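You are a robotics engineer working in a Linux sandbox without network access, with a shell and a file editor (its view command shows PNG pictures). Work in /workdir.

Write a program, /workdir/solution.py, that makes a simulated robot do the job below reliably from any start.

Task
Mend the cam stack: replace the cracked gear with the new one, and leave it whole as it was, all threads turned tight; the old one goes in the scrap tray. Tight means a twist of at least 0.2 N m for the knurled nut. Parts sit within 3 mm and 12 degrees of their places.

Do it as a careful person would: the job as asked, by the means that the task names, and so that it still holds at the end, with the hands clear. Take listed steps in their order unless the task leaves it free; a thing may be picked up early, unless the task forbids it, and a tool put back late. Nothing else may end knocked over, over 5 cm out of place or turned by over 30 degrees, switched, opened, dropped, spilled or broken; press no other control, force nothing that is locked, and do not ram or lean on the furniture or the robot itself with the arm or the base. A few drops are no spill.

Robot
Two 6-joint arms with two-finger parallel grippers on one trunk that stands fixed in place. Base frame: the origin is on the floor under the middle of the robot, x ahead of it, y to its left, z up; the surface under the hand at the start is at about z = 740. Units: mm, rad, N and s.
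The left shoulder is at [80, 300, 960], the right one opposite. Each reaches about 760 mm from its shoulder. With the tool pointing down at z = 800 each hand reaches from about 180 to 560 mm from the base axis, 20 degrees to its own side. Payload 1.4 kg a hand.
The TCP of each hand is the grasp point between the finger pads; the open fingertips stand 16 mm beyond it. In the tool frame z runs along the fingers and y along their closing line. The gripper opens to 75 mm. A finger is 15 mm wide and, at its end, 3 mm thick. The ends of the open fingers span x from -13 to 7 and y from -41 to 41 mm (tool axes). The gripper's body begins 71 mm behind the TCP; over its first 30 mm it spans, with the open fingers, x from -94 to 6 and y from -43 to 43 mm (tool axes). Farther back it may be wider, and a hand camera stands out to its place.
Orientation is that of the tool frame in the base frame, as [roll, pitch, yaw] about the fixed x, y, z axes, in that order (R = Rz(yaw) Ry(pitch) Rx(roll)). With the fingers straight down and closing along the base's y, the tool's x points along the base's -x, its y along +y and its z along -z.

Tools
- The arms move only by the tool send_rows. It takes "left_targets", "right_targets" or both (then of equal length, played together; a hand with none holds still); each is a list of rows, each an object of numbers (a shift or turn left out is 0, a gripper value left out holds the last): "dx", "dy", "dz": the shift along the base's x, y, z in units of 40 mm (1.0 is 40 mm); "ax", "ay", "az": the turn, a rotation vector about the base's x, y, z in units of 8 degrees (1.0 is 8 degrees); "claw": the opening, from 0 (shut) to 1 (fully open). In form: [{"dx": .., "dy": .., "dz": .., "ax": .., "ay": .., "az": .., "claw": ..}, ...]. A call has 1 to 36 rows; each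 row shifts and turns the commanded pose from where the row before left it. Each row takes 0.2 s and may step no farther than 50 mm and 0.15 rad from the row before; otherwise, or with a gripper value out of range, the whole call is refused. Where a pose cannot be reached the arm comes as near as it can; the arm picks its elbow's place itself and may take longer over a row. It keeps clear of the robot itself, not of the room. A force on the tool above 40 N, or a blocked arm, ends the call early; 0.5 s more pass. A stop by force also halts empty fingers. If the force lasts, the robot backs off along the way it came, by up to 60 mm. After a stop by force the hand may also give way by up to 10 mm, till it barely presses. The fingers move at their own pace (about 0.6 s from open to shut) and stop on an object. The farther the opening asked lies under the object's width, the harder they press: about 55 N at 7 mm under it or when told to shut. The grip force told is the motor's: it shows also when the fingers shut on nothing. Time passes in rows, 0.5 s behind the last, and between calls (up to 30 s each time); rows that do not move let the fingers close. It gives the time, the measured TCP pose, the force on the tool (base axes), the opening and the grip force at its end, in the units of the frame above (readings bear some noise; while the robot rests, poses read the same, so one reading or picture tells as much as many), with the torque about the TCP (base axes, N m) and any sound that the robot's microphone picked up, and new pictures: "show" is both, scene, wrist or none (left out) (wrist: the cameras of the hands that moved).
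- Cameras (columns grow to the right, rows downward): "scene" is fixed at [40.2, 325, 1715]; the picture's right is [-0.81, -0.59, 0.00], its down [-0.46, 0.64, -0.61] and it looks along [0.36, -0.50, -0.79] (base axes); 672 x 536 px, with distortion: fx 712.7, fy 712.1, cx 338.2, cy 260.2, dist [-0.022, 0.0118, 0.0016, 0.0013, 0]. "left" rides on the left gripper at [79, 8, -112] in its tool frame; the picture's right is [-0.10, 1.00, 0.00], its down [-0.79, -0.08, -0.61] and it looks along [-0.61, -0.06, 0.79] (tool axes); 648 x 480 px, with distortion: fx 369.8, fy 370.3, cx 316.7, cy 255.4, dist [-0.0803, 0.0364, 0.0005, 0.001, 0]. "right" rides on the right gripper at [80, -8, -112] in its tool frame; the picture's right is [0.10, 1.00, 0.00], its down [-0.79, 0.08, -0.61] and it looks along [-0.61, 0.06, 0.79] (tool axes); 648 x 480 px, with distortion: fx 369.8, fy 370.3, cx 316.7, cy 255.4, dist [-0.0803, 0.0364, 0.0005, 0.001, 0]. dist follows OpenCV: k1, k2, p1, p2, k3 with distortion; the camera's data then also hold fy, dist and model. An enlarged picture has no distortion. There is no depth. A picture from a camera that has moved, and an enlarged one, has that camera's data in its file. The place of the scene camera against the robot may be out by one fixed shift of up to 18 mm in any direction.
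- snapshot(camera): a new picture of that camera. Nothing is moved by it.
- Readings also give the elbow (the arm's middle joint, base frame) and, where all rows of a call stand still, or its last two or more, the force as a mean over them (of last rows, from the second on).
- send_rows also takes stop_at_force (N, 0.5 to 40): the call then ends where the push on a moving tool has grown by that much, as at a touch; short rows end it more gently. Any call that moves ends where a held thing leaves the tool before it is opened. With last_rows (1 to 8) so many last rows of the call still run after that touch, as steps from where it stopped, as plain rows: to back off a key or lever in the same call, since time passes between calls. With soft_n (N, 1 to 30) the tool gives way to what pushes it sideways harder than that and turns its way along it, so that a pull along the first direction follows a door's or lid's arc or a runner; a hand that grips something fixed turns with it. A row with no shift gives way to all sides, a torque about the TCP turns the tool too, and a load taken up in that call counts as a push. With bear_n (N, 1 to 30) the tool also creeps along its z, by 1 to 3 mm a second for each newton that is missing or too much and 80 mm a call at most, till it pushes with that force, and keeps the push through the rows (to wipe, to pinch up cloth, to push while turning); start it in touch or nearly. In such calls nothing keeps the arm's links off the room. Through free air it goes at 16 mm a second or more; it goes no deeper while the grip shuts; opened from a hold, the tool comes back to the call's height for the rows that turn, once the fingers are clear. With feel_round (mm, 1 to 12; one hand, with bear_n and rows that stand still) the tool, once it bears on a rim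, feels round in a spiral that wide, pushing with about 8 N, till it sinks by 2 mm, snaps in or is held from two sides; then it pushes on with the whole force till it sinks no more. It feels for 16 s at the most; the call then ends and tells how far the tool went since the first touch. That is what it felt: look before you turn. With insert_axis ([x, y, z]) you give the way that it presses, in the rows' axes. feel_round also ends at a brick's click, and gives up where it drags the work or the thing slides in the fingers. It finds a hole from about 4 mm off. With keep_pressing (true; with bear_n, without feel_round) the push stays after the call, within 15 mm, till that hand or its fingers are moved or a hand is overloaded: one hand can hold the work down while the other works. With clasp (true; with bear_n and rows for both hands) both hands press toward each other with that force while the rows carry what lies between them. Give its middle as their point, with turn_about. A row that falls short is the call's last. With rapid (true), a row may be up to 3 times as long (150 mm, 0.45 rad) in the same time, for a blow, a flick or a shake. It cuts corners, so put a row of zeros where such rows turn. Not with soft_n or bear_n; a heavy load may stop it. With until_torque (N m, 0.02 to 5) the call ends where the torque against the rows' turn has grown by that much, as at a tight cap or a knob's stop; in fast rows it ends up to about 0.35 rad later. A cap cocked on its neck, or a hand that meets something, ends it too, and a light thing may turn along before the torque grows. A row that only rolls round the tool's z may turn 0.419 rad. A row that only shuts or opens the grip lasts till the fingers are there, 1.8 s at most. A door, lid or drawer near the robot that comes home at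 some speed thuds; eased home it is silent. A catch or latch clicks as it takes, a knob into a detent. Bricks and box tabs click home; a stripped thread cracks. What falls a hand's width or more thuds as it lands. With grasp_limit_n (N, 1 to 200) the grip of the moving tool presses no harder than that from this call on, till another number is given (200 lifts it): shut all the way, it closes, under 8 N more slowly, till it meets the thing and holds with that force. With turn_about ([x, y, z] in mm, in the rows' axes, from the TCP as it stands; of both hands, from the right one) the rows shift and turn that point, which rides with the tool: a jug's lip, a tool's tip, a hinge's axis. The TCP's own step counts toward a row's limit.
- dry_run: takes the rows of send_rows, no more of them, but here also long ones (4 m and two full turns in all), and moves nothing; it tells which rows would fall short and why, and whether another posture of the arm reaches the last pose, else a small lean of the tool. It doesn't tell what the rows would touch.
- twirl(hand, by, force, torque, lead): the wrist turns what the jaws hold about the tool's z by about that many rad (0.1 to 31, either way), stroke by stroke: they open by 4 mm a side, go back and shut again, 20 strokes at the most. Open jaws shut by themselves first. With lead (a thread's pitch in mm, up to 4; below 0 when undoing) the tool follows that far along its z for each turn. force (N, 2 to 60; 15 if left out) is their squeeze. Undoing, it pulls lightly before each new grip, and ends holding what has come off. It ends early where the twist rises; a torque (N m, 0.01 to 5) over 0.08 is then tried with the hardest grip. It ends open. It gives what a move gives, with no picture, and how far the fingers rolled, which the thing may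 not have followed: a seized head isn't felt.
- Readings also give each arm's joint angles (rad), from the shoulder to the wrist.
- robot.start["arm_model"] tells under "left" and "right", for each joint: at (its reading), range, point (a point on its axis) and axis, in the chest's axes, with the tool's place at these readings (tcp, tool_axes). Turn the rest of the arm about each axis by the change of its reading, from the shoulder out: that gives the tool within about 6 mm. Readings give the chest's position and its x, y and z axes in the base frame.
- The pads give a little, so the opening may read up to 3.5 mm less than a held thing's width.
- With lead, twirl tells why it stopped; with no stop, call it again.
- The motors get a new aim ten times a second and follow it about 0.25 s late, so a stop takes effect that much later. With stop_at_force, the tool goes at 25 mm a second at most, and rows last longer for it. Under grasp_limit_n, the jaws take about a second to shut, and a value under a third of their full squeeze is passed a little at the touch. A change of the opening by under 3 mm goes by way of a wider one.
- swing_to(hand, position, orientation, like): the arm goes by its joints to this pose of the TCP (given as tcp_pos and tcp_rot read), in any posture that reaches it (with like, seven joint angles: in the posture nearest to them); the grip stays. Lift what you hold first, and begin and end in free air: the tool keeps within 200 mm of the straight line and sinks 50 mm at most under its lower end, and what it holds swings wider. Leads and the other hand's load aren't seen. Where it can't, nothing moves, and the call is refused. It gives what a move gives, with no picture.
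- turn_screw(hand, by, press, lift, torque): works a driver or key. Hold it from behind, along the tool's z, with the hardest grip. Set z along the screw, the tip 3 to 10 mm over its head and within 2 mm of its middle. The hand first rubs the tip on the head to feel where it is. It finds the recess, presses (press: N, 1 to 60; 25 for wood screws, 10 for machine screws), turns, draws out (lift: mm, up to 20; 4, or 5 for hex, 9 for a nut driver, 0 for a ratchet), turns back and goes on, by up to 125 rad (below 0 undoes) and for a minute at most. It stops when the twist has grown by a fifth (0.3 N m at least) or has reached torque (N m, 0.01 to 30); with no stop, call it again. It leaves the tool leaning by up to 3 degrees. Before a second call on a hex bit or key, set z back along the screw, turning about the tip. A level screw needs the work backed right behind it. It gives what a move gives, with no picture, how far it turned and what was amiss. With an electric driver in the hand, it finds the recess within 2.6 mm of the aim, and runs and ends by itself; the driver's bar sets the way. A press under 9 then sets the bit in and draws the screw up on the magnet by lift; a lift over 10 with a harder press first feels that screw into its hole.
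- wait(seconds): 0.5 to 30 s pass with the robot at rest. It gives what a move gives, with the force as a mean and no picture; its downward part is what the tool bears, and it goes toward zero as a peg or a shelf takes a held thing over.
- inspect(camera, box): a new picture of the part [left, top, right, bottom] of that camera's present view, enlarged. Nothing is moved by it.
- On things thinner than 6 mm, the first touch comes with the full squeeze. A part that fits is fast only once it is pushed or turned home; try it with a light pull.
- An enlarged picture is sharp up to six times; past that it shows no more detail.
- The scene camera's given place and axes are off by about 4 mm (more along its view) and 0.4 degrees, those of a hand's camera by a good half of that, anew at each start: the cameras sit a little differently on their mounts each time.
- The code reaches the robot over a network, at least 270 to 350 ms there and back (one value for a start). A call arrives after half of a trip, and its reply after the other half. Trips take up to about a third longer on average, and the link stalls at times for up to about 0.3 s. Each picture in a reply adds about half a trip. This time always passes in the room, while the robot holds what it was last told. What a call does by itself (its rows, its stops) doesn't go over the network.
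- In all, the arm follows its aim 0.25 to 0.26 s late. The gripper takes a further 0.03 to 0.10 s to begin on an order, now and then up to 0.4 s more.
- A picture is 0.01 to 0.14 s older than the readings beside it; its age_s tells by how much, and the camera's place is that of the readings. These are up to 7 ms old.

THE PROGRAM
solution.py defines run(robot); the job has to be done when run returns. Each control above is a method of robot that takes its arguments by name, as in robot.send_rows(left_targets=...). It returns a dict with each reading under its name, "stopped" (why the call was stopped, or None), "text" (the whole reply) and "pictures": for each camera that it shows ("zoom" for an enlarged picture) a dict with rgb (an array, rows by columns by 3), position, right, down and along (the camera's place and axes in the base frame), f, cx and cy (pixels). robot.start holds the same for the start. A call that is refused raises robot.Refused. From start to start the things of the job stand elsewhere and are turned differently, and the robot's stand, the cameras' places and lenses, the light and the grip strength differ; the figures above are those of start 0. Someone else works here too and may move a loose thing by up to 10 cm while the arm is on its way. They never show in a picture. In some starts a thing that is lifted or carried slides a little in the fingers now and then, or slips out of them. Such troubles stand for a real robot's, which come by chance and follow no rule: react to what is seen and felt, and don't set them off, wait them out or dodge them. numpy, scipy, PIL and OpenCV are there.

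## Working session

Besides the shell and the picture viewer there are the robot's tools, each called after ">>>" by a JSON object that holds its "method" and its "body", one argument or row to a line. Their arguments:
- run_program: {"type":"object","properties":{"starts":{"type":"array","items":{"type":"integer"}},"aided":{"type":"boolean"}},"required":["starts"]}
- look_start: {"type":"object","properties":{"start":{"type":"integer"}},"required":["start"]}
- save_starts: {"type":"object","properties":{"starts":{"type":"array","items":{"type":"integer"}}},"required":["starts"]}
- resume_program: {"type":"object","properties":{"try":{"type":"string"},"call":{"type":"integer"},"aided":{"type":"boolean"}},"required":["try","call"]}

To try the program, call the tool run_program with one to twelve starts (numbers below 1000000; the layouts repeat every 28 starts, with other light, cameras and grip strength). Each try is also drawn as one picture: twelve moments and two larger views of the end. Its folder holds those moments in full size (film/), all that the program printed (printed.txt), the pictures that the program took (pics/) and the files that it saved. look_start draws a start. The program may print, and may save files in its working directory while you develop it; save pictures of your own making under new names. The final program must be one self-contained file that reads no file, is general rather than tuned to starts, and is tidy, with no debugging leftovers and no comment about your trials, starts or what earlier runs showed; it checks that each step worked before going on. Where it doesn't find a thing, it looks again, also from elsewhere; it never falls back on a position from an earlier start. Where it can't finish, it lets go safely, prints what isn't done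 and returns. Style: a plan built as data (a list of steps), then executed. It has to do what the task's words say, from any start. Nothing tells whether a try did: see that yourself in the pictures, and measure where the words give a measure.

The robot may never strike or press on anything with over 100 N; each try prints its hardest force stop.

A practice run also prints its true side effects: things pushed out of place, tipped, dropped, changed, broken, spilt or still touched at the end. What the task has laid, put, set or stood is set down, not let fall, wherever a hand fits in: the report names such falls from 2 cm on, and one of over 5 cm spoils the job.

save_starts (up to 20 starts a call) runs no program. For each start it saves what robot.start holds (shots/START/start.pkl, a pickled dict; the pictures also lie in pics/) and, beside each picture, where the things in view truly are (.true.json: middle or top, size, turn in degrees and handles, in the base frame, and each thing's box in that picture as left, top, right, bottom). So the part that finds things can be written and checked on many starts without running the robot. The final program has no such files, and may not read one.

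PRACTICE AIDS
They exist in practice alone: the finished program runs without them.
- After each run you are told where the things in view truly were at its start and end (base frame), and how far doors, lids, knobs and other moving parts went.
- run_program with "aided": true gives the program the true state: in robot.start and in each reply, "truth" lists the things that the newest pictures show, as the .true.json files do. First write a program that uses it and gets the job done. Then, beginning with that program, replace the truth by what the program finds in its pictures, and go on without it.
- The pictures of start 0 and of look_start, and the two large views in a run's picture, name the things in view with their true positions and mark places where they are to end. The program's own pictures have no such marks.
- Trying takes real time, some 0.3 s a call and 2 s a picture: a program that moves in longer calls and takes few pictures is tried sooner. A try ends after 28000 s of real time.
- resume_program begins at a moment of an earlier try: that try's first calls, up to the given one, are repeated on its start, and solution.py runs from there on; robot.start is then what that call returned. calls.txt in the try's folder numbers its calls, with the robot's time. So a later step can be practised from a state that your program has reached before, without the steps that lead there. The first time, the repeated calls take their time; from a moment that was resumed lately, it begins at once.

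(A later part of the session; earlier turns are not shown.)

>>> {"method": "resume_program", "body": {
  "try": "025_start84",
  "call": 483,
  "aided": true
}}

```text
start 84: the program ran to its end; ended at 1144 s after 232 calls; force stops 0; side effects: none; picture: runs/029_start84/film.png
truly, at the start (base frame, mm): new gear middle [368.0, -72.0, 748.0], turned 138.0 degrees; pattern cam middle [464.0, -130.0, 795.0], turned -90.0 degrees; pattern cam middle [464.0, -131.0, 805.0], turned -90.0 degrees; pattern cam middle [464.0, -130.0, 815.0], turned -90.0 degrees; pattern cam middle [464.0, -130.0, 825.0], turned -90.0 degrees; pattern cam middle [464.0, -130.0, 835.0], turned -90.0 degrees; pattern cam middle [464.0, -131.0, 845.0], turned -90.0 degrees; pressure plate middle [464.0, -130.0, 854.0], turned -90.0 degrees; knurled nut middle [464.0, -130.0, 865.0], turned -90.0 degrees; cracked gear middle [464.0, -130.0, 782.0], turned -90.0 degrees; scrap top [488.0, 38.0, 744.0], turned -65.0 degrees; top end bell middle [449.0, 250.0, 764.0], turned -90.0 degrees; thick washer middle [419.0, 143.0, 744.0], turned -90.0 degrees; thick washer middle [474.0, 143.0, 744.0], turned -90.0 degrees; thumb nut middle [549.0, 310.0, 747.0], turned -90.0 degrees; thumb nut middle [549.0, 250.0, 747.0], turned -90.0 degrees
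truly, at the end (base frame, mm): new gear middle [464.0, -130.0, 782.0], turned -91.0 degrees; pattern cam middle [464.0, -130.0, 795.0], turned -92.0 degrees; pattern cam middle [464.0, -132.0, 805.0], turned -93.0 degrees; pattern cam middle [464.0, -130.0, 815.0], turned -94.0 degrees; pattern cam middle [464.0, -130.0, 825.0], turned -101.0 degrees; pattern cam middle [464.0, -130.0, 835.0], turned -105.0 degrees; pattern cam middle [464.0, -131.0, 845.0], turned -105.0 degrees; pressure plate middle [464.0, -130.0, 854.0], turned -38.0 degrees; knurled nut middle [464.0, -130.0, 865.0], turned -130.0 degrees; cracked gear middle [489.0, 37.0, 752.0], turned -90.0 degrees; scrap top [488.0, 38.0, 744.0], turned -65.0 degrees; top end bell middle [449.0, 250.0, 764.0], turned -90.0 degrees; scrap tray middle [488.0, 38.0, 751.0], turned -65.0 degrees; thick washer middle [419.0, 143.0, 744.0], turned -90.0 degrees; thumb nut middle [549.0, 310.0, 747.0], turned -90.0 degrees; studded end bell middle [424.0, 565.0, 800.0], turned -90.0 degrees
NEAR 866.0 -95 -72 -90 -90 -89
TURNED -60 -72 -90 -90 -89
RAMP -1 0.42 0.02/-1 0.09/-4 0.00/-6 0.02/-8 0.08/-9 0.09/-12 0.05/-14 0.04/-16 0.04/-18 0.00/-19 0.02/-22 0.07/-24 0.02/-25 0.01/-27 0.07/-29 0.04/-31 0.07/-33 0.07/-35 0.03/-37 0.05/-39 0.07/-41 0.06/-43 0.13/-45 0.32/-45 0.50/-46 | -106 -72 -90 -90 -89 h 54.4
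FORCE D
RAMP 1 0.9 -0.18/0 -0.36/1 -0.53/2 -0.56/3 -0.54/4 -0.48/4 -0.47/5 -0.60/6 -0.52/7 -0.55/8 -0.62/10 -0.53/11 -0.44/13 -0.15/17 -0.09/20 -0.18/22 -0.10/24 -0.08/26 -0.10/28 -0.06/30 | -76 -58 -78 -85 -87 h 98.8
RAMP -1 0.42 0.05/0 0.03/-2 0.06/-4 0.09/-6 0.09/-7 0.10/-10 0.11/-11 0.05/-13 0.14/-15 0.09/-17 0.06/-19 0.10/-21 0.08/-23 0.13/-25 0.05/-27 0.07/-29 0.15/-31 0.13/-33 0.06/-35 0.11/-37 0.11/-39 0.12/-41 0.15/-42 0.14/-44 0.14/-46 0.14/-48 0.13/-50 0.11/-52 0.15/-54 0.11/-56 0.15/-58 0.12/-60 | -136 -87 -100 -100 -93 h 37.8
DEEP
RAMP -1 1.0 0.13/-2 0.14/-4 0.18/-6 0.15/-8 0.17/-10 0.15/-12 0.05/-13 0.18/-16 0.16/-17 0.15/-20 0.12/-22 0.17/-23 0.14/-25 | -161 -96 -105 -105 -94 h 11.8
BACK
TURNED -62 -10 -83 -83 -94
TURNED -60 -17 -90 -90 -94
RAMP -1 0.42 0.05/-1 0.08/-3 0.08/-5 0.09/-7 0.07/-9 0.07/-10 0.09/-13 0.08/-15 0.04/-17 0.12/-18 0.08/-21 0.13/-22 0.12/-24 0.09/-26 0.14/-28 0.12/-30 0.11/-32 0.11/-34 0.10/-36 0.16/-38 0.13/-40 0.10/-42 0.17/-44 0.15/-46 0.12/-48 0.13/-50 0.08/-52 0.11/-54 0.12/-56 0.14/-58 0.14/-59 0.14/-62 0.19/-64 0.15/-66 0.16/-68 0.15/-70 | -130 -39 -105 -105 -101 h 30.2
END t 1143 wall 854
```

```bash
cd /workdir && ls && cat mk.sh && cat dev/extra.py && wc -l src/*.py
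```

```text
D.npy
__pycache__
dev
e1.py
e2.py
e3.py
e4.py
e5.py
e6.py
e7.py
e8.py
e9.py
ed.py
j1.py
j2.py
j3.py
mk.sh
mont.py
o.png
pics
runs
shots
solution.py
src
src_018
src_022
src_025
st.sh
start0
summ.py
t.py
t10.py
t11.py
t12.py
t13.py
t14.py
t15.py
t16.py
t17.py
t18.py
t19.py
t2.py
t20.py
t21.py
t22.py
t23.py
t24.py
t3.py
t30.py
t31.py
t32.py
t33.py
t34.py
t35.py
t36.py
t37.py
t38.py
t39.py
t4.py
t40.py
t41.py
t42.py
t43.py
t44.py
t45.py
t46.py
t47.py
t5.py
t50.py
t51.py
t52.py
t53.py
t54.py
t6.py
t7.py
t8.py
t9.py
tmp
tmp.png
v1.py
v2.py
v3.py
v4.py
#!/bin/bash
# mk.sh final | mk.sh STOP [run step]
cd /workdir
if [ "$1" = final ]; then cat src/*.py > solution.py; exit; fi
(cat src/*.py dev/harness.py; echo "STOP=${1:-99}"
if [ -n "$2" ]; then l=$(grep -a "^$3 " runs/$2/state.txt | tail -1); echo "STATE='$(echo $l | cut -d' ' -f3)'"; echo "resume at log index $(echo $l | cut -d' ' -f2)" >&2; else echo "STATE=None"; fi; [ -f dev/extra.py ] && cat dev/extra.py ) > solution.py
python3 -m py_compile solution.py
def _yaws():
    return _tr().split(' xyz')[0].split()[:5]
def ramp(job, sign, limit, moved=5, steps=25, size=1.0, which=0):
    arm = job.arm; y0 = float(_yaws()[which]); out = []
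    for k in range(steps):
        T = arm.true(arm.links.inverse(arm.aim), arm.x)
        with contextlib.redirect_stdout(io.StringIO()):
            arm.send([arm.reading(flat(0, 0, 0, sign * size) @ T)])
        y = float(_yaws()[which]); out.append('%.2f/%d%s' % (arm.twist, wrap(y - y0), LOG[-1]['r'].get('heard', '')))
        if abs(arm.twist) > limit or abs(wrap(y - y0)) >= moved: break
    print('RAMP', sign, limit, ' '.join(out), '|', *_yaws(), 'h %.1f' % heading_of(arm.tool()))
    return abs(arm.twist) > limit
def regrip(job, h=60):
    job.close_on_nut(h, 8, HARDEST)
def turn_to(job, yaw, back=0):
    "turn the nut by the truth"
    d = wrap(yaw - float(_yaws()[0])) + back
    while abs(d) > 3:
        step = np.clip(d, -200, 200); h = -80 if step > 0 else 130
        regrip(job, h); y = float(_yaws()[0]); job.stroke(h, h + step, 8, 0, rapid=True)
        d -= step + wrap(float(_yaws()[0]) - y - step); job.nut.X = raised(job.nut.X, step / 300)
    print('TURNED', *_yaws())
def spin_down(job):
    lean, last, first = job.sweep()
    while True:
        job.close_on_nut(first, lean, 12); z = [t for t in DEV['truth'] if t['name'] == 'knurled nut'][0]['centre'][2]
        if z < 867: break
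        job.stroke(first, last + 10, lean, 2, rapid=True); job.nut.X = raised(job.nut.X, -0.7)
    print('NEAR', z, *_yaws())
def probe(job):
    arm = job.arm
    spin_down(job)
    y = float(_yaws()[0]); turn_to(job, -60, 0 if wrap(-60 - y) < 0 else -360)
    regrip(job, 100); n = ramp(job, -1, 0.42, 70, 40, 2)
    print('FORCE D'); regrip(job); ramp(job, 1, 0.9, 30, 20, 2); ramp(job, -1, 0.42, 60, 40, 2)
    print('DEEP'); ramp(job, -1, 1.0, 25, 14, 2)
    print('BACK'); turn_to(job, -60, 360); turn_to(job, -60, -360); regrip(job, 100); ramp(job, -1, 0.42, 70, 40, 2)
    arm.send([41]); job.withdraw()
_plan0 = _plan
def _plan(job): return _plan0(job)[:23] + [('probe', probe, job)]
  124 src/a_geo.py
  111 src/b_parts.py
  340 src/c_vision.py
  175 src/d_arm.py
  732 src/e_job.py
 1482 total
```

```bash
cd /workdir && cat src/d_arm.py
```

```text
# ---------------------------------------------------------------- the arm

HAND, IDLE_HAND = "right", "left"
TIP = np.array([0, 0, 16.0])


class Trouble(Exception):
    """Something went wrong that a new attempt may mend."""


def hand_at(p, heading, lean):
    """The tool's pose with the middle of the fingertips at p."""
    R = hand_axes(heading, lean)
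    return pose(p - R @ TIP, R)


def raised(T, by):
    return flat(0, 0, by) @ T


def tip_height(T):
    return apply(T, TIP)[2]


def heading_of(T):
    return wrap(yaw_of(T) + 180)


class Arm:
    """One arm, moved in the stack's frame. From its pictures it learns how its readings err.

    The errors x are those of a Kalman filter. For each joint: an offset, a slope and a bow over its
    angle, its play, and a rest that fades as it moves. Then the shift to the stack's frame, and a
    nudge to the camera's mount."""
    MIDDLE = rad([25, 40, 70, 70, 90, 30])
    SPREAD = np.r_[0.03, 0.03, 0.04, 0.04, 0.02, 0.02, [0.02] * 5, 0.01, [0.015] * 5, 0.01,
                   0.002, 0.001, 0.001, 0.001, 0.002, 0.002, [0.002] * 6, 200, 200, 2, [0.4] * 3, [0.003] * 3]
    REST = slice(24, 30)
    STICKING = np.array([1.2, 6.0, 3.0, 1.8, 2.0, 2.8]) / 1000

    def __init__(self, robot):
        self.robot, self.links = robot, Links(robot.start, HAND)
        self.x, self.P = np.zeros(len(self.SPREAD)), np.diag(self.SPREAD ** 2)
        self.x[18], self.x[30:32] = -0.004, (-450, 100)
        self.q, self.side, self.strain = self.MIDDLE, np.zeros(6), np.zeros(6)
        self.note(robot.start)
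        self.aim = self.read
        picture = robot.start["pictures"][HAND]
        self.balance = colour_balance(picture["rgb"])
        view = View(picture, self.balance)
        self.told_mount, self.mount = inv(self.read) @ view.T, fit_mount(view)

    def note(self, reply):
        self.gap, self.twist = reply[HAND + "_finger_gap"], reply[HAND + "_torque"][2]
        self.read = pose(reply[HAND + "_tcp_pos"], euler(np.degrees(reply[HAND + "_tcp_rot"])))
        self.passed(self.links.inverse(self.read))

    def passed(self, q):
        fade = np.exp(-norm(q - self.q) / 0.5)
        self.side, self.q = np.clip(self.side + (q - self.q) / 0.004, -1, 1), q
        self.x[self.REST] *= fade
        self.P[self.REST] *= fade
        self.P[:, self.REST] *= fade
        self.P[self.REST, self.REST] += np.diag(self.SPREAD[self.REST] ** 2) * (1 - fade ** 2)

    def errors(self, q, x):
        d = q - self.MIDDLE
        terms = [np.ones(6), np.r_[d[:5], np.sin(d[5])], np.r_[d[:5] ** 2, 1 - np.cos(d[5])], self.side, np.ones(6)]
        return (terms * x[:30].reshape(5, 6)).sum(0)

    def true(self, q, x):
        return pose(x[30:33]) @ self.links.forward(q + self.errors(q, x))

    def tool(self):
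        return self.true(self.q, self.x)

    def camera(self, x):
        return nudged(self.true(self.q, x) @ self.mount, x[33:])

    def joints(self, T):
        """What the joints read when the tool truly is at T."""
        q = self.links.inverse(pose(-self.x[30:33]) @ T)
        return q - self.errors(q - self.errors(q, self.x), self.x)

    def reading(self, T):
        return self.links.forward(self.joints(T))

    def reaches(self, T):
        """Within the joints' ranges and clear of the trunk, which needs more room the more the tool leans."""
        q = self.joints(T)
        read = self.links.forward(q)
        nearest = np.interp(180 - tilt_of(read), (0, 10, 33), (228, 286, 332))
        return self.links.margin(q) > 4 and apply(read, TIP)[0] > nearest

    def eased(self, T):
        """The joints for T; where that is too far off, the tool leans outward about its tips."""
        tip = apply(T, TIP)
        x, y, _ = tip - self.links.base - self.x[30:33]
        for lean in rad(np.arange(0, 31, 3)):
            q = self.joints(pose(tip, turn(lean * np.array([y, -x, 0]) / np.hypot(x, y))) @ pose(-tip) @ T)
            if np.array_equal(q[1:4], self.links.within(q)[1:4]):
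                break
        return self.links.within(q)

    def view(self):
        view = View(self.robot.snapshot(camera=HAND)["pictures"][HAND], self.balance)
        self.read = view.T @ inv(self.told_mount)
        self.passed(self.links.inverse(self.read))
        view.T = self.camera(self.x)
        pieces = [np.r_[a, b] for cuts in fingers(self.gap) for a, b in zip(cuts, cuts[1:])]
        return view.without(self.tool(), [*pieces, box((-100, 12), (-70, 70), (UNDERSIDE + 1, -90))])

    def learn(self, view, fit, X, spread, trusted=False):
        """Take in that a thing which stands at X, to within spread, was seen as in this fit."""
        seen = inv(view.T) @ fit.X

        def miss(x):
            return offset(X, self.camera(x) @ seen)

        y, J = miss(self.x), jacobian(miss, self.x, self.SPREAD / 1000)
        S = J @ self.P @ J.T + 2 * fit.cov + np.diag(np.square(spread))
        surprise = y @ np.linalg.solve(S, y)
        if surprise < 18 or trusted:
            gain = self.P @ J.T @ inv(S * max(1, surprise / 16))
            self.x, self.P = self.x - gain @ y, self.P - gain @ J @ self.P
            view.T[:] = self.camera(self.x)
            fit.X = view.T @ seen

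    def send(self, way, **options):
        """Lead the aim along a way of poses as read and of openings. Returns why it stopped, if it did."""
        rows, passes = [], []
        for T in way:
            if np.isscalar(T):
                rows.append({"claw": min(T / OPEN, 1.0)})
                continue
            q = self.links.within(self.links.inverse(T))
            T = self.links.forward(q)
            shift, swing = T[:3, 3] - self.aim[:3, 3], turn_of(T[:3, :3] @ self.aim[:3, :3].T)
            count = int(max(norm(shift) / 48, norm(swing) / (0.42 if options.get("rapid") else 0.145))) + 1
            row = dict(zip(("dx", "dy", "dz", "ax", "ay", "az"), (np.r_[shift / 40, swing / rad(8)] / count).tolist()))
            rows += [row] * count
            passes.append(q)
            self.strain = np.clip(self.strain + (q - self.links.inverse(self.aim)) / self.STICKING, -1, 1)
            self.aim = T
        rows.append({})
        for first in range(0, len(rows), 36):
            reply = self.robot.send_rows(**{HAND + "_targets": rows[first:first + 36]}, **options)
            stopped = reply["stopped"] or next((key for key in reply if "out of reach" in key), None)
            if stopped:
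                self.note(reply)
                self.aim, self.strain = self.read, np.zeros(6)
                return stopped
        for q in passes[:-2]:
            self.passed(q)
        self.note(reply)

    def glide(self, goal, step=10.0):
        """Straight to the goal, by step mm a row. The joints stick, so each is aimed somewhat beyond it."""
        q = self.joints(goal)
        need = np.clip((q - self.q) / 0.002, -1, 1)
        lead = self.links.inverse(self.aim) - self.q + self.STICKING * (need - abs(need) * self.strain)
        beyond = offset(self.links.forward(q), self.links.forward(q + lead))
        end = self.links.forward(q + lead / max(1, norm(beyond[:3]) / 16, norm(beyond[3:]) / 0.05))
        count = int(norm(end[:3, 3] - self.aim[:3, 3]) / step) + 1
        return self.send([between(self.aim, end, (k + 1) / count) for k in range(count)])

    def shut(self, force):
        """Let the strain off the joints first, or the jolt of the grip would shift the hand."""
        q = (self.links.inverse(self.aim) - self.STICKING * self.strain + self.q) / 2
        return self.send([self.links.forward(q), 0], grasp_limit_n=force)

    def miss(self, goal):
        return goal[:3, 3] - self.tool()[:3, 3]
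```

```bash
cd /workdir && sed -n 1,380p src/e_job.py
```

```text
# ---------------------------------------------------------------- the job

WORLD = np.eye(4)
HEADING, STEEP = -35, 33
HEADINGS = range(-100, 150, 5)
LEANS = (-33, 41)
HOVER = TABLE + 50
IDLE_PLACE = np.array([300.0, 340.0, 1030.0])
SQUEEZE, HARDEST = 35, 200
TIGHT = 0.38    # N m as read at the wrist, which is well over the 0.2 asked for
RESTING = (30, 30, 0.3, 0.005, 0.005, 1)
THREADED = (0.4, 0.4, 0.3, 0.005, 0.005, 1)
CLIMBING = (0.25, 0.25, 3, 0.01, 0.01, 1)
HELD = (0.4, 0.4, 1, 0.015, 0.015, 1)
SPOTS = sorted(((x, y) for x in range(-204, 69, 17) for y in range(-229, 170, 17)),
               key=lambda p: np.hypot(p[0] + 68, p[1] + 110))
LOOKOUTS = [(x, y, heading) for x in (-200, -100, 10) for y, heading in ((-190, -15), (90, 15))]


@dataclass(eq=False)
class Part:
    """A thing of the job: what it may be, the height of its top on the stack, and where it was last seen."""
    shapes: list
    seat: float = None
    X: np.ndarray = None
    lost: bool = False

    @property
    def shape(self):
        return self.shapes[0]

    @property
    def on_shaft(self):
        return not self.lost and np.hypot(*self.X[:2, 3]) < 8

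    @property
    def depth(self):
        """How far down its wall the fingertips go."""
        return 9 if self.shape is NUT else min(0.53 * self.shape.height, 6.5)

    def held_well(self, depth):
        """Deep enough to hold; on the stack, not so deep that the next cam would come along."""
        return 2.7 < depth < self.shape.height - (2.6 if self.on_shaft and self.shape in CAMS else 0.5)

    @property
    def opening(self):
        return 2 * self.shape.radius + 15


def shaft(above):
    """The bodies of what sticks out of a part whose top is at this height."""
    pieces = ((SHOULDER, tube(6.4, above, SHOULDER)), (KEY_TOP, box((-9.3, -5), (-2.3, 2.3), (above + 1, KEY_TOP))),
              (STUD_TOP - 1, tube(4.3, max(above, SHOULDER), STUD_TOP)))
    return [body for top, body in pieces if above < top]


def less_shaft(view, X):
    return view.without(WORLD, shaft(X[2, 3] if np.hypot(*X[:2, 3]) < 8 else BOSS))


def spare_stud(T):
    """T, or so much higher that the gripper's underside stays off the stud."""
    return raised(T, max(0, UNDERSIDE + 2 - apply(inv(T), (0, 0, STUD_TOP))[2]))


def clearance(points, X, half, radius, top, wall=np.inf):
    """How far the points keep from an upright block with round corners, which is hollow if it has a wall."""
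    P = apply(inv(X), points)
    d = abs(P[:, :2]) - half
    outside = norm(np.maximum(d, 0), axis=1) + np.minimum(d.max(1), 0) - radius
    return np.max([outside, -wall - outside, P[:, 2] - top], axis=0).min()


def stack_hides(X, T):
    """Whether the stack stands between X and the camera of the hand at T."""
    line = np.linspace(X[:3, 3], apply(T, MOUNT[:3, 3]), 20)
    return ((norm(line[:, :2], axis=1) < 45) & (line[:, 2] < STUD_TOP + 15)).any()


def about(A, B, mm, degrees):
    d = offset(A, B)
    return norm(d[:3]) < mm and norm(d[3:]) < rad(degrees)


class Job:
    def __init__(self, robot):
        self.arm = Arm(robot)
        stacked = lambda shapes, seat: Part(list(shapes), seat, flat(0, 0, seat))
        self.old, self.plate, self.nut = stacked([OLD_GEAR], 790), stacked([PLATE], 858), stacked([NUT], 872.5)
        self.cams = [stacked(CAMS, seat) for seat in range(800, 851, 10)]
        self.new, self.tray = Part([NEW_GEAR], 790, WORLD, True), Part([TRAY], None, WORLD, True)
        self.parts = [self.old, self.new, *self.cams, self.plate, self.nut, self.tray]
        self.held = self.grip = None
        self.lean, self.tight = 10, False

    # ------------------------------------------------------------ seeing

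    def top(self):
        return max((p for p in self.parts if p.on_shaft and p is not self.held), key=lambda p: p.X[2, 3], default=None)

    def placed(self, skip=None):
        """The things known to lie on the table."""
        return [p for p in self.parts if not (p.lost or p.on_shaft or p is self.held or p is skip)]

    def measure(self, view, shape, X, spread, reach=8, turned=None):
        """Where a thing is that should be at X to within spread, or None. What stands still also teaches the arm."""
        view = less_shaft(view, X)
        guess, score = spot_part(view, shape, X, reach, turned or shape.swing)
        if score < 0.27:
            return None
        if shape is TRAY:
            return guess
        fit = fit_part(view, shape, guess)
        loose = spread in (HELD, RESTING)
        if fit.share < 0.45 or fit.count < 55 or not (loose or about(X, fit.X, 7, 180)):
            return None
        X = X @ flat(0, 0, 0, yaw_of(inv(X) @ fit.X))
        if spread is not HELD:
            self.arm.learn(view, fit, X, spread)
        return blend(X, spread, fit, loose)

    def less_stack(self, view):
        top = self.top()
        return view.without(WORLD, [tube(26, BASE_TOP + 10, top.X[2, 3] if top else BOSS), *shaft(BOSS), *WORM])

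    def sight_base(self, view, reach=0):
        X = flat(0, 0, BASE_TOP)
        guess, score = spot_base(view, X, reach) if reach else (X, 1)
        fit = fit_base(view if reach else self.less_stack(view), guess)
        if score > 0.2 and fit.count > 25 and fit.share > 0.45:
            self.arm.learn(view, fit, X, np.r_[[0.2] * 3, [0.001] * 3], trusted=True)
            return True

    def sight(self):
        """Look, and correct the grip and the arm by what shows. Returns the view less the hand and its load."""
        view = self.arm.view()
        if self.held:
            shape, X = self.held.shape, self.arm.tool() @ self.grip
            seen = self.measure(view, shape, X, HELD)
            if seen is None:
                seen = self.measure(view, shape, X, HELD, 16, 180)
            if seen is not None:
                X, self.grip = seen, inv(self.arm.tool()) @ seen
            view = view.without(X, [shape.body])
        self.sight_base(view)
        return view

    def seen(self, view, part, guesses, spread, reach=8, turned=None):
        """Whether the part shows at the best of these poses. If so, note where, and for a cam, which one it is."""
        options = [(shape, X) for shape in part.shapes for X in guesses]
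        shape, X = options[0]
        if len(options) > 1:
            scores = [spot_part(less_shaft(view, X), shape, X, reach, turned or shape.swing)[1] for shape, X in options]
            shape, X = options[np.argmax(scores)]
            if len(part.shapes) > 1 and max(scores) < 0.48:
                return False
        X = self.measure(view, shape, X, spread, reach, turned)
        if X is not None:
            part.X, part.lost = X, False
            for cam in self.cams:
                cam.shapes = [other for other in cam.shapes if (other is shape) == (cam is part)]
        return X is not None

    def seen_again(self, view, part, turned=180):
        """Whether the part is still about where it was."""
        if not part.on_shaft:
            return self.seen(self.less_stack(view), part, [part.X], RESTING, 14, turned)
        if part.shape is not NUT and abs(part.X[2, 3] - part.seat) < 2:
            return self.seen(view, part, [flat(0, 0, part.seat)], THREADED)
        return self.seen(view, part, [flat(0, 0, part.X[2, 3], yaw_of(part.X))], CLIMBING)

    def seen_on_shaft(self, part):
        """Look for a part at every height where it can come to rest on the shaft."""
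        self.travel(hand_at((0, 0, 900), HEADING, self.lean))
        seat = min(part.seat - part.shape.height, THREAD_TOP)
        feet = [foot for foot in (seat, seat + 8, KEY_TOP, SHOULDER, THREAD_TOP, STUD_TOP) if foot >= seat]
        return self.seen(self.sight(), part, [flat(0, 0, foot + part.shape.height) for foot in feet], CLIMBING, 6, 180)

    def find(self, part):
        """Search from here, then from places ever farther from where the part was last."""
        shape, ruled_out = part.shape, [box((-300, 400), (KIT_BORDER + 40, 700), [TABLE])]
        part.lost = True
        if part.X[2, 3] > BOSS and np.hypot(*part.X[:2, 3]) < 40 and self.seen_on_shaft(part):
            return
        lookouts = sorted(LOOKOUTS, key=lambda p: np.hypot(p[0] + 40 - part.X[0, 3], p[1] - part.X[1, 3]))
        for lookout in (None, *lookouts):
            if lookout:
                self.travel(hand_at((*lookout[:2], 930), lookout[2], self.lean))
            known = [apply(p.X, p.shape.body) for p in self.placed(self.tray)]
            view = self.less_stack(self.sight()).without(WORLD, ruled_out + known * (part is self.nut))
            X = flat(*apply(view.T, (0, 0, 0.8 * (view.T[2, 3] - TABLE)))[:2], TABLE + shape.height)
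            spots = [spot_nut(view, X, 200) if s is NUT else spot_part(view, s, X, 200, 180) for s in part.shapes]
            X, score = max(spots, key=lambda spot: spot[1])
            if score > 0.35:
                if self.seen_lying(X) if part is self.nut else self.seen_close_up(part, X):
                    return
                ruled_out.append(apply(X, shape.body))
        raise Trouble(f"the {shape.name} is nowhere to be seen")

    def close_up(self, shape, X, heading, lean):
        """A look at what lies at X, from as near to that heading and lean as the hand can get; or None."""
        options = ((abs(h - heading) + 4 * abs(tilt - lean) + 50 * k, T)
                   for h in HEADINGS[::2] for tilt in (self.lean, 2, 22, 33, 39)
                   for k, T in enumerate(self.facing(hand_axes(h, tilt), shape, X)) if not stack_hides(X, T))
        T = self.choose(options)
        if T is not None:
            self.travel(T, None if self.held else OPEN)
            return self.less_stack(self.sight())

    def seen_close_up(self, part, X):
        view = self.close_up(part.shape, X, 0, self.lean)
        return view is not None and self.seen(view, part, [X], RESTING, 25, 180)

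    def seen_lying(self, X):
        """Tell how the nut lies near X, from a flat look and a steep one."""
        scores = 0
        for heading, lean in ((50, 39), (-30, 2)):
            view = self.close_up(NUT, X, heading, lean)
            if view is None:
                return False
            more, poses = zip(*lies_of_nut(view, X))
            scores += np.array(more)
        if scores.max() > 0.25:
            self.nut.X, self.nut.lost = poses[np.argmax(scores)], False
        return not self.nut.lost

    def facing(self, R, shape, X):
        """Poses of the hand with these axes, near to far, from which a thing at X shows just past the fingertips."""
        sight = (130 + 1.3 * shape.radius) * np.array([0, -0.42, 1])
        return [pose(X[:3, 3] - R @ apply(self.arm.mount, far * sight), R) for far in (1, 1.15, 1.35, 1.6, 1.9)]

    # ------------------------------------------------------------ moving

    def room(self, points, skip=None):
        """How far these points keep from the known things."""
        blocks = [(WORLD, (0, 0), 27, STUD_TOP), (flat(8, 0, 0), (45, 62), 0, BASE_TOP),
                  (flat(36, 0, 0), (9, 55), 0, POST_TOP)]
        for part in self.placed(skip):
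            X, top = flat(*part.X[:2, 3], 0, yaw_of(part.X)), part.X[2, 3]
            blocks.append((X, TRAY.rim.max(0)[:2] - 8, 8, top, 3) if part is self.tray else
                          (X, (0, 0), part.shape.radius, top))
        return min((points[:, 1] - RIGHT_BORDER).min(), *(clearance(points, *block) for block in blocks))

    def outline(self, gap):
        """Points on the hand, its camera and its load, in the tool's frame."""
        cuts = np.reshape(fingers(gap), (-1, 2, 2, 3))
        load = apply(self.grip, self.held.shape.body) if self.held else np.zeros((0, 3))
        return np.r_[np.linspace(cuts[:, 0], cuts[:, 1], 3).reshape(-1, 3), HAND_BODY, load]

    def choose(self, options, gap=OPEN, skip=None):
        """The cheapest of these (cost, pose) that the hand can take, or None. Want of room adds to the cost."""
        outline, best, least = self.outline(gap), None, np.inf
        for cost, T in sorted(options, key=lambda option: option[0]):
            if cost < least and self.arm.reaches(T):
                room = self.room(apply(T, outline), skip)
                cost += 20 * max(0, 7 - room)
                if room > 1 and cost < least:
                    best, least = T, cost
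        return best

    def check(self, stopped):
        if self.held and self.arm.gap < 2 * self.held.shape.radius - 11:
            part, self.held = self.held, None
            part.X, part.lost = self.arm.tool() @ self.grip, True
            raise Trouble(f"the {part.shape.name} slipped from the fingers")
        if stopped:
            raise Trouble(stopped)

    def travel(self, goal, gap=None):
        """Up, across at the least height that clears all things, and down; the fingers move while it is up."""
        arm = self.arm
        start, outline = arm.tool(), np.r_[self.outline(arm.gap), self.outline(gap or arm.gap)]
        outline = outline[outline[:, 2] > -180]
        for height in np.arange(HOVER, 960, 12):
            ends = [arm.eased(raised(T, max(0, height - tip_height(T)))) for T in (start, goal)]
            up, over = (arm.true(q, arm.x) for q in ends)
            count = int(max(norm(offset(up, over)[:3]) / 40, norm(offset(up, over)[3:]) / 0.13)) + 1
            if all(self.room(apply(arm.true(q, arm.x), outline)) > 7 for q in np.linspace(*ends, 4 * count + 1)):
                break
        rise = int(abs(up[2, 3] - start[2, 3]) / 30) + 1
        way = [arm.reading(between(start, up, (k + 1) / rise)) for k in range(rise)]
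        self.check(arm.send(way + [arm.links.forward(q) for q in np.linspace(*ends, count + 1)[1:]]))
        if gap and abs(gap - arm.gap) > 2:
            self.check(arm.send([gap]))
        self.check(arm.glide(arm.true(arm.eased(goal), arm.x), 25))

    def settle(self, goal, within=1.0, tries=3, step=8):
        """Go to the goal by the readings. Returns how far the hand stays off it."""
        for _ in range(tries):
            if norm(self.arm.miss(goal) * (1, 1, 0.8)) < within:
                break
            self.check(self.arm.glide(goal, step))
        return self.arm.miss(goal)

    def release(self):
        part, self.held = self.held, None
        part.X = self.arm.tool() @ self.grip
        self.check(self.arm.send([part.opening]))

    # ------------------------------------------------------------ taking and placing

    def grasp_for(self, part):
        """The hand's pose on a part, so that it will have the usual heading when the keyway faces the key."""
        yaw = yaw_of(part.X)
        X = flat(*part.X[:3, 3], yaw) if part.on_shaft else part.X

        def grasp(heading, lean):
            return X @ hand_at((0, 0, -part.depth), heading - yaw, lean)

        if part.on_shaft:
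            steep = part is self.old or grasp(HEADING, self.lean)[2, 3] < spare_stud(grasp(HEADING, self.lean))[2, 3] - 2.5
            return spare_stud(grasp(0, STEEP) if steep else grasp(HEADING, self.lean))
        wanted = HEADING + (yaw if part is not self.nut else 0)
        usual = STEEP if part is self.old else self.lean
        options = ((abs(wrap(h - wanted)) + 4 * abs(lean - usual), grasp(h, lean))
                   for h in HEADINGS for lean in range(usual % 4, 42, 4))
        T = self.choose(options, part.opening, part)
        if T is None:
            raise Trouble(f"the hand cannot get at the {part.shape.name}")
        return T

    def take(self, part):
        arm = self.arm
        if self.held is part:
            return
        looked = False
        for _ in range(7):
            if part.lost:
                self.find(part)
            if part is self.nut and tilt_of(part.X) > 30:
                self.turn_nut_over()
                continue
            T = self.grasp_for(part)
            hover = raised(T, part.depth + 14 if part.on_shaft else HOVER - TABLE - 10)
            if looked and about(hover, arm.tool(), 9, 12):
                break
            self.travel(hover, part.opening)
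            looked = self.seen_again(self.sight(), part)
            part.lost = not looked
        else:
            raise Trouble(f"the {part.shape.name} is not where it seemed to be")
        self.settle(T, 1.3, 5)
        self.check(arm.shut(SQUEEZE))
        if abs(arm.gap - 2 * part.shape.radius + 2) > 7:
            part.lost = True
            raise Trouble(f"the fingers missed the {part.shape.name}")
        self.seen_again(self.sight(), part, part.shape.swing)
        if not part.held_well(-apply(inv(part.X) @ arm.tool(), TIP)[2]):
            raise Trouble(f"the fingers came to the wrong height on the {part.shape.name}")
        self.held, self.grip = part, inv(arm.tool()) @ part.X
        if part.on_shaft:
            self.draw_off()

    def turn_nut_over(self):
        """Grip the tumbled nut across its head and swing it as far toward upright as the hand can lean."""
        arm, nut = self.arm, self.nut
        tilt, facing = tilt_of(nut.X), np.degrees(np.arctan2(nut.X[1, 2], nut.X[0, 2]))
        ways = [(h, 1) for h in HEADINGS] + [(h, -1) for h in HEADINGS] if tilt > 150 else [
            (wrap(facing), 1), (wrap(facing + 180), -1)]

        def grasp(heading, lean):
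            T = hand_at(apply(nut.X, (0, 0, -NUT.wall / 2)), heading, lean) @ flat(0, 0, 7)
            return raised(T, max(0, TABLE + 1.5 - apply(T, self.outline(nut.opening))[:, 2].min()))

        def swung(lean, way):
            return np.clip(lean + way * tilt, *LEANS)

        options = [(abs(h - 25) / 10 + max(lean, 0) / 3 - abs(swung(lean, way) - lean), grasp(h, lean), h, lean, way)
                   for h, way in ways for lean in np.linspace(*LEANS, 8)]
        T = self.choose((option[:2] for option in options), nut.opening, nut)
        if T is None:
            raise Trouble("the hand cannot get at the tumbled nut")
        heading, lean, way = next(option[2:] for option in options if option[1] is T)
        self.travel(raised(T, 35), nut.opening)
        lies = lies_of_nut(self.less_stack(self.sight()), nut.X, 12)
        score, X = max(lies, key=lambda lie: lie[1][:3, 2] @ nut.X[:3, 2])
        nut.X = X if score > 0.04 else nut.X
        self.settle(grasp(heading, lean), 1.3, 4)
```

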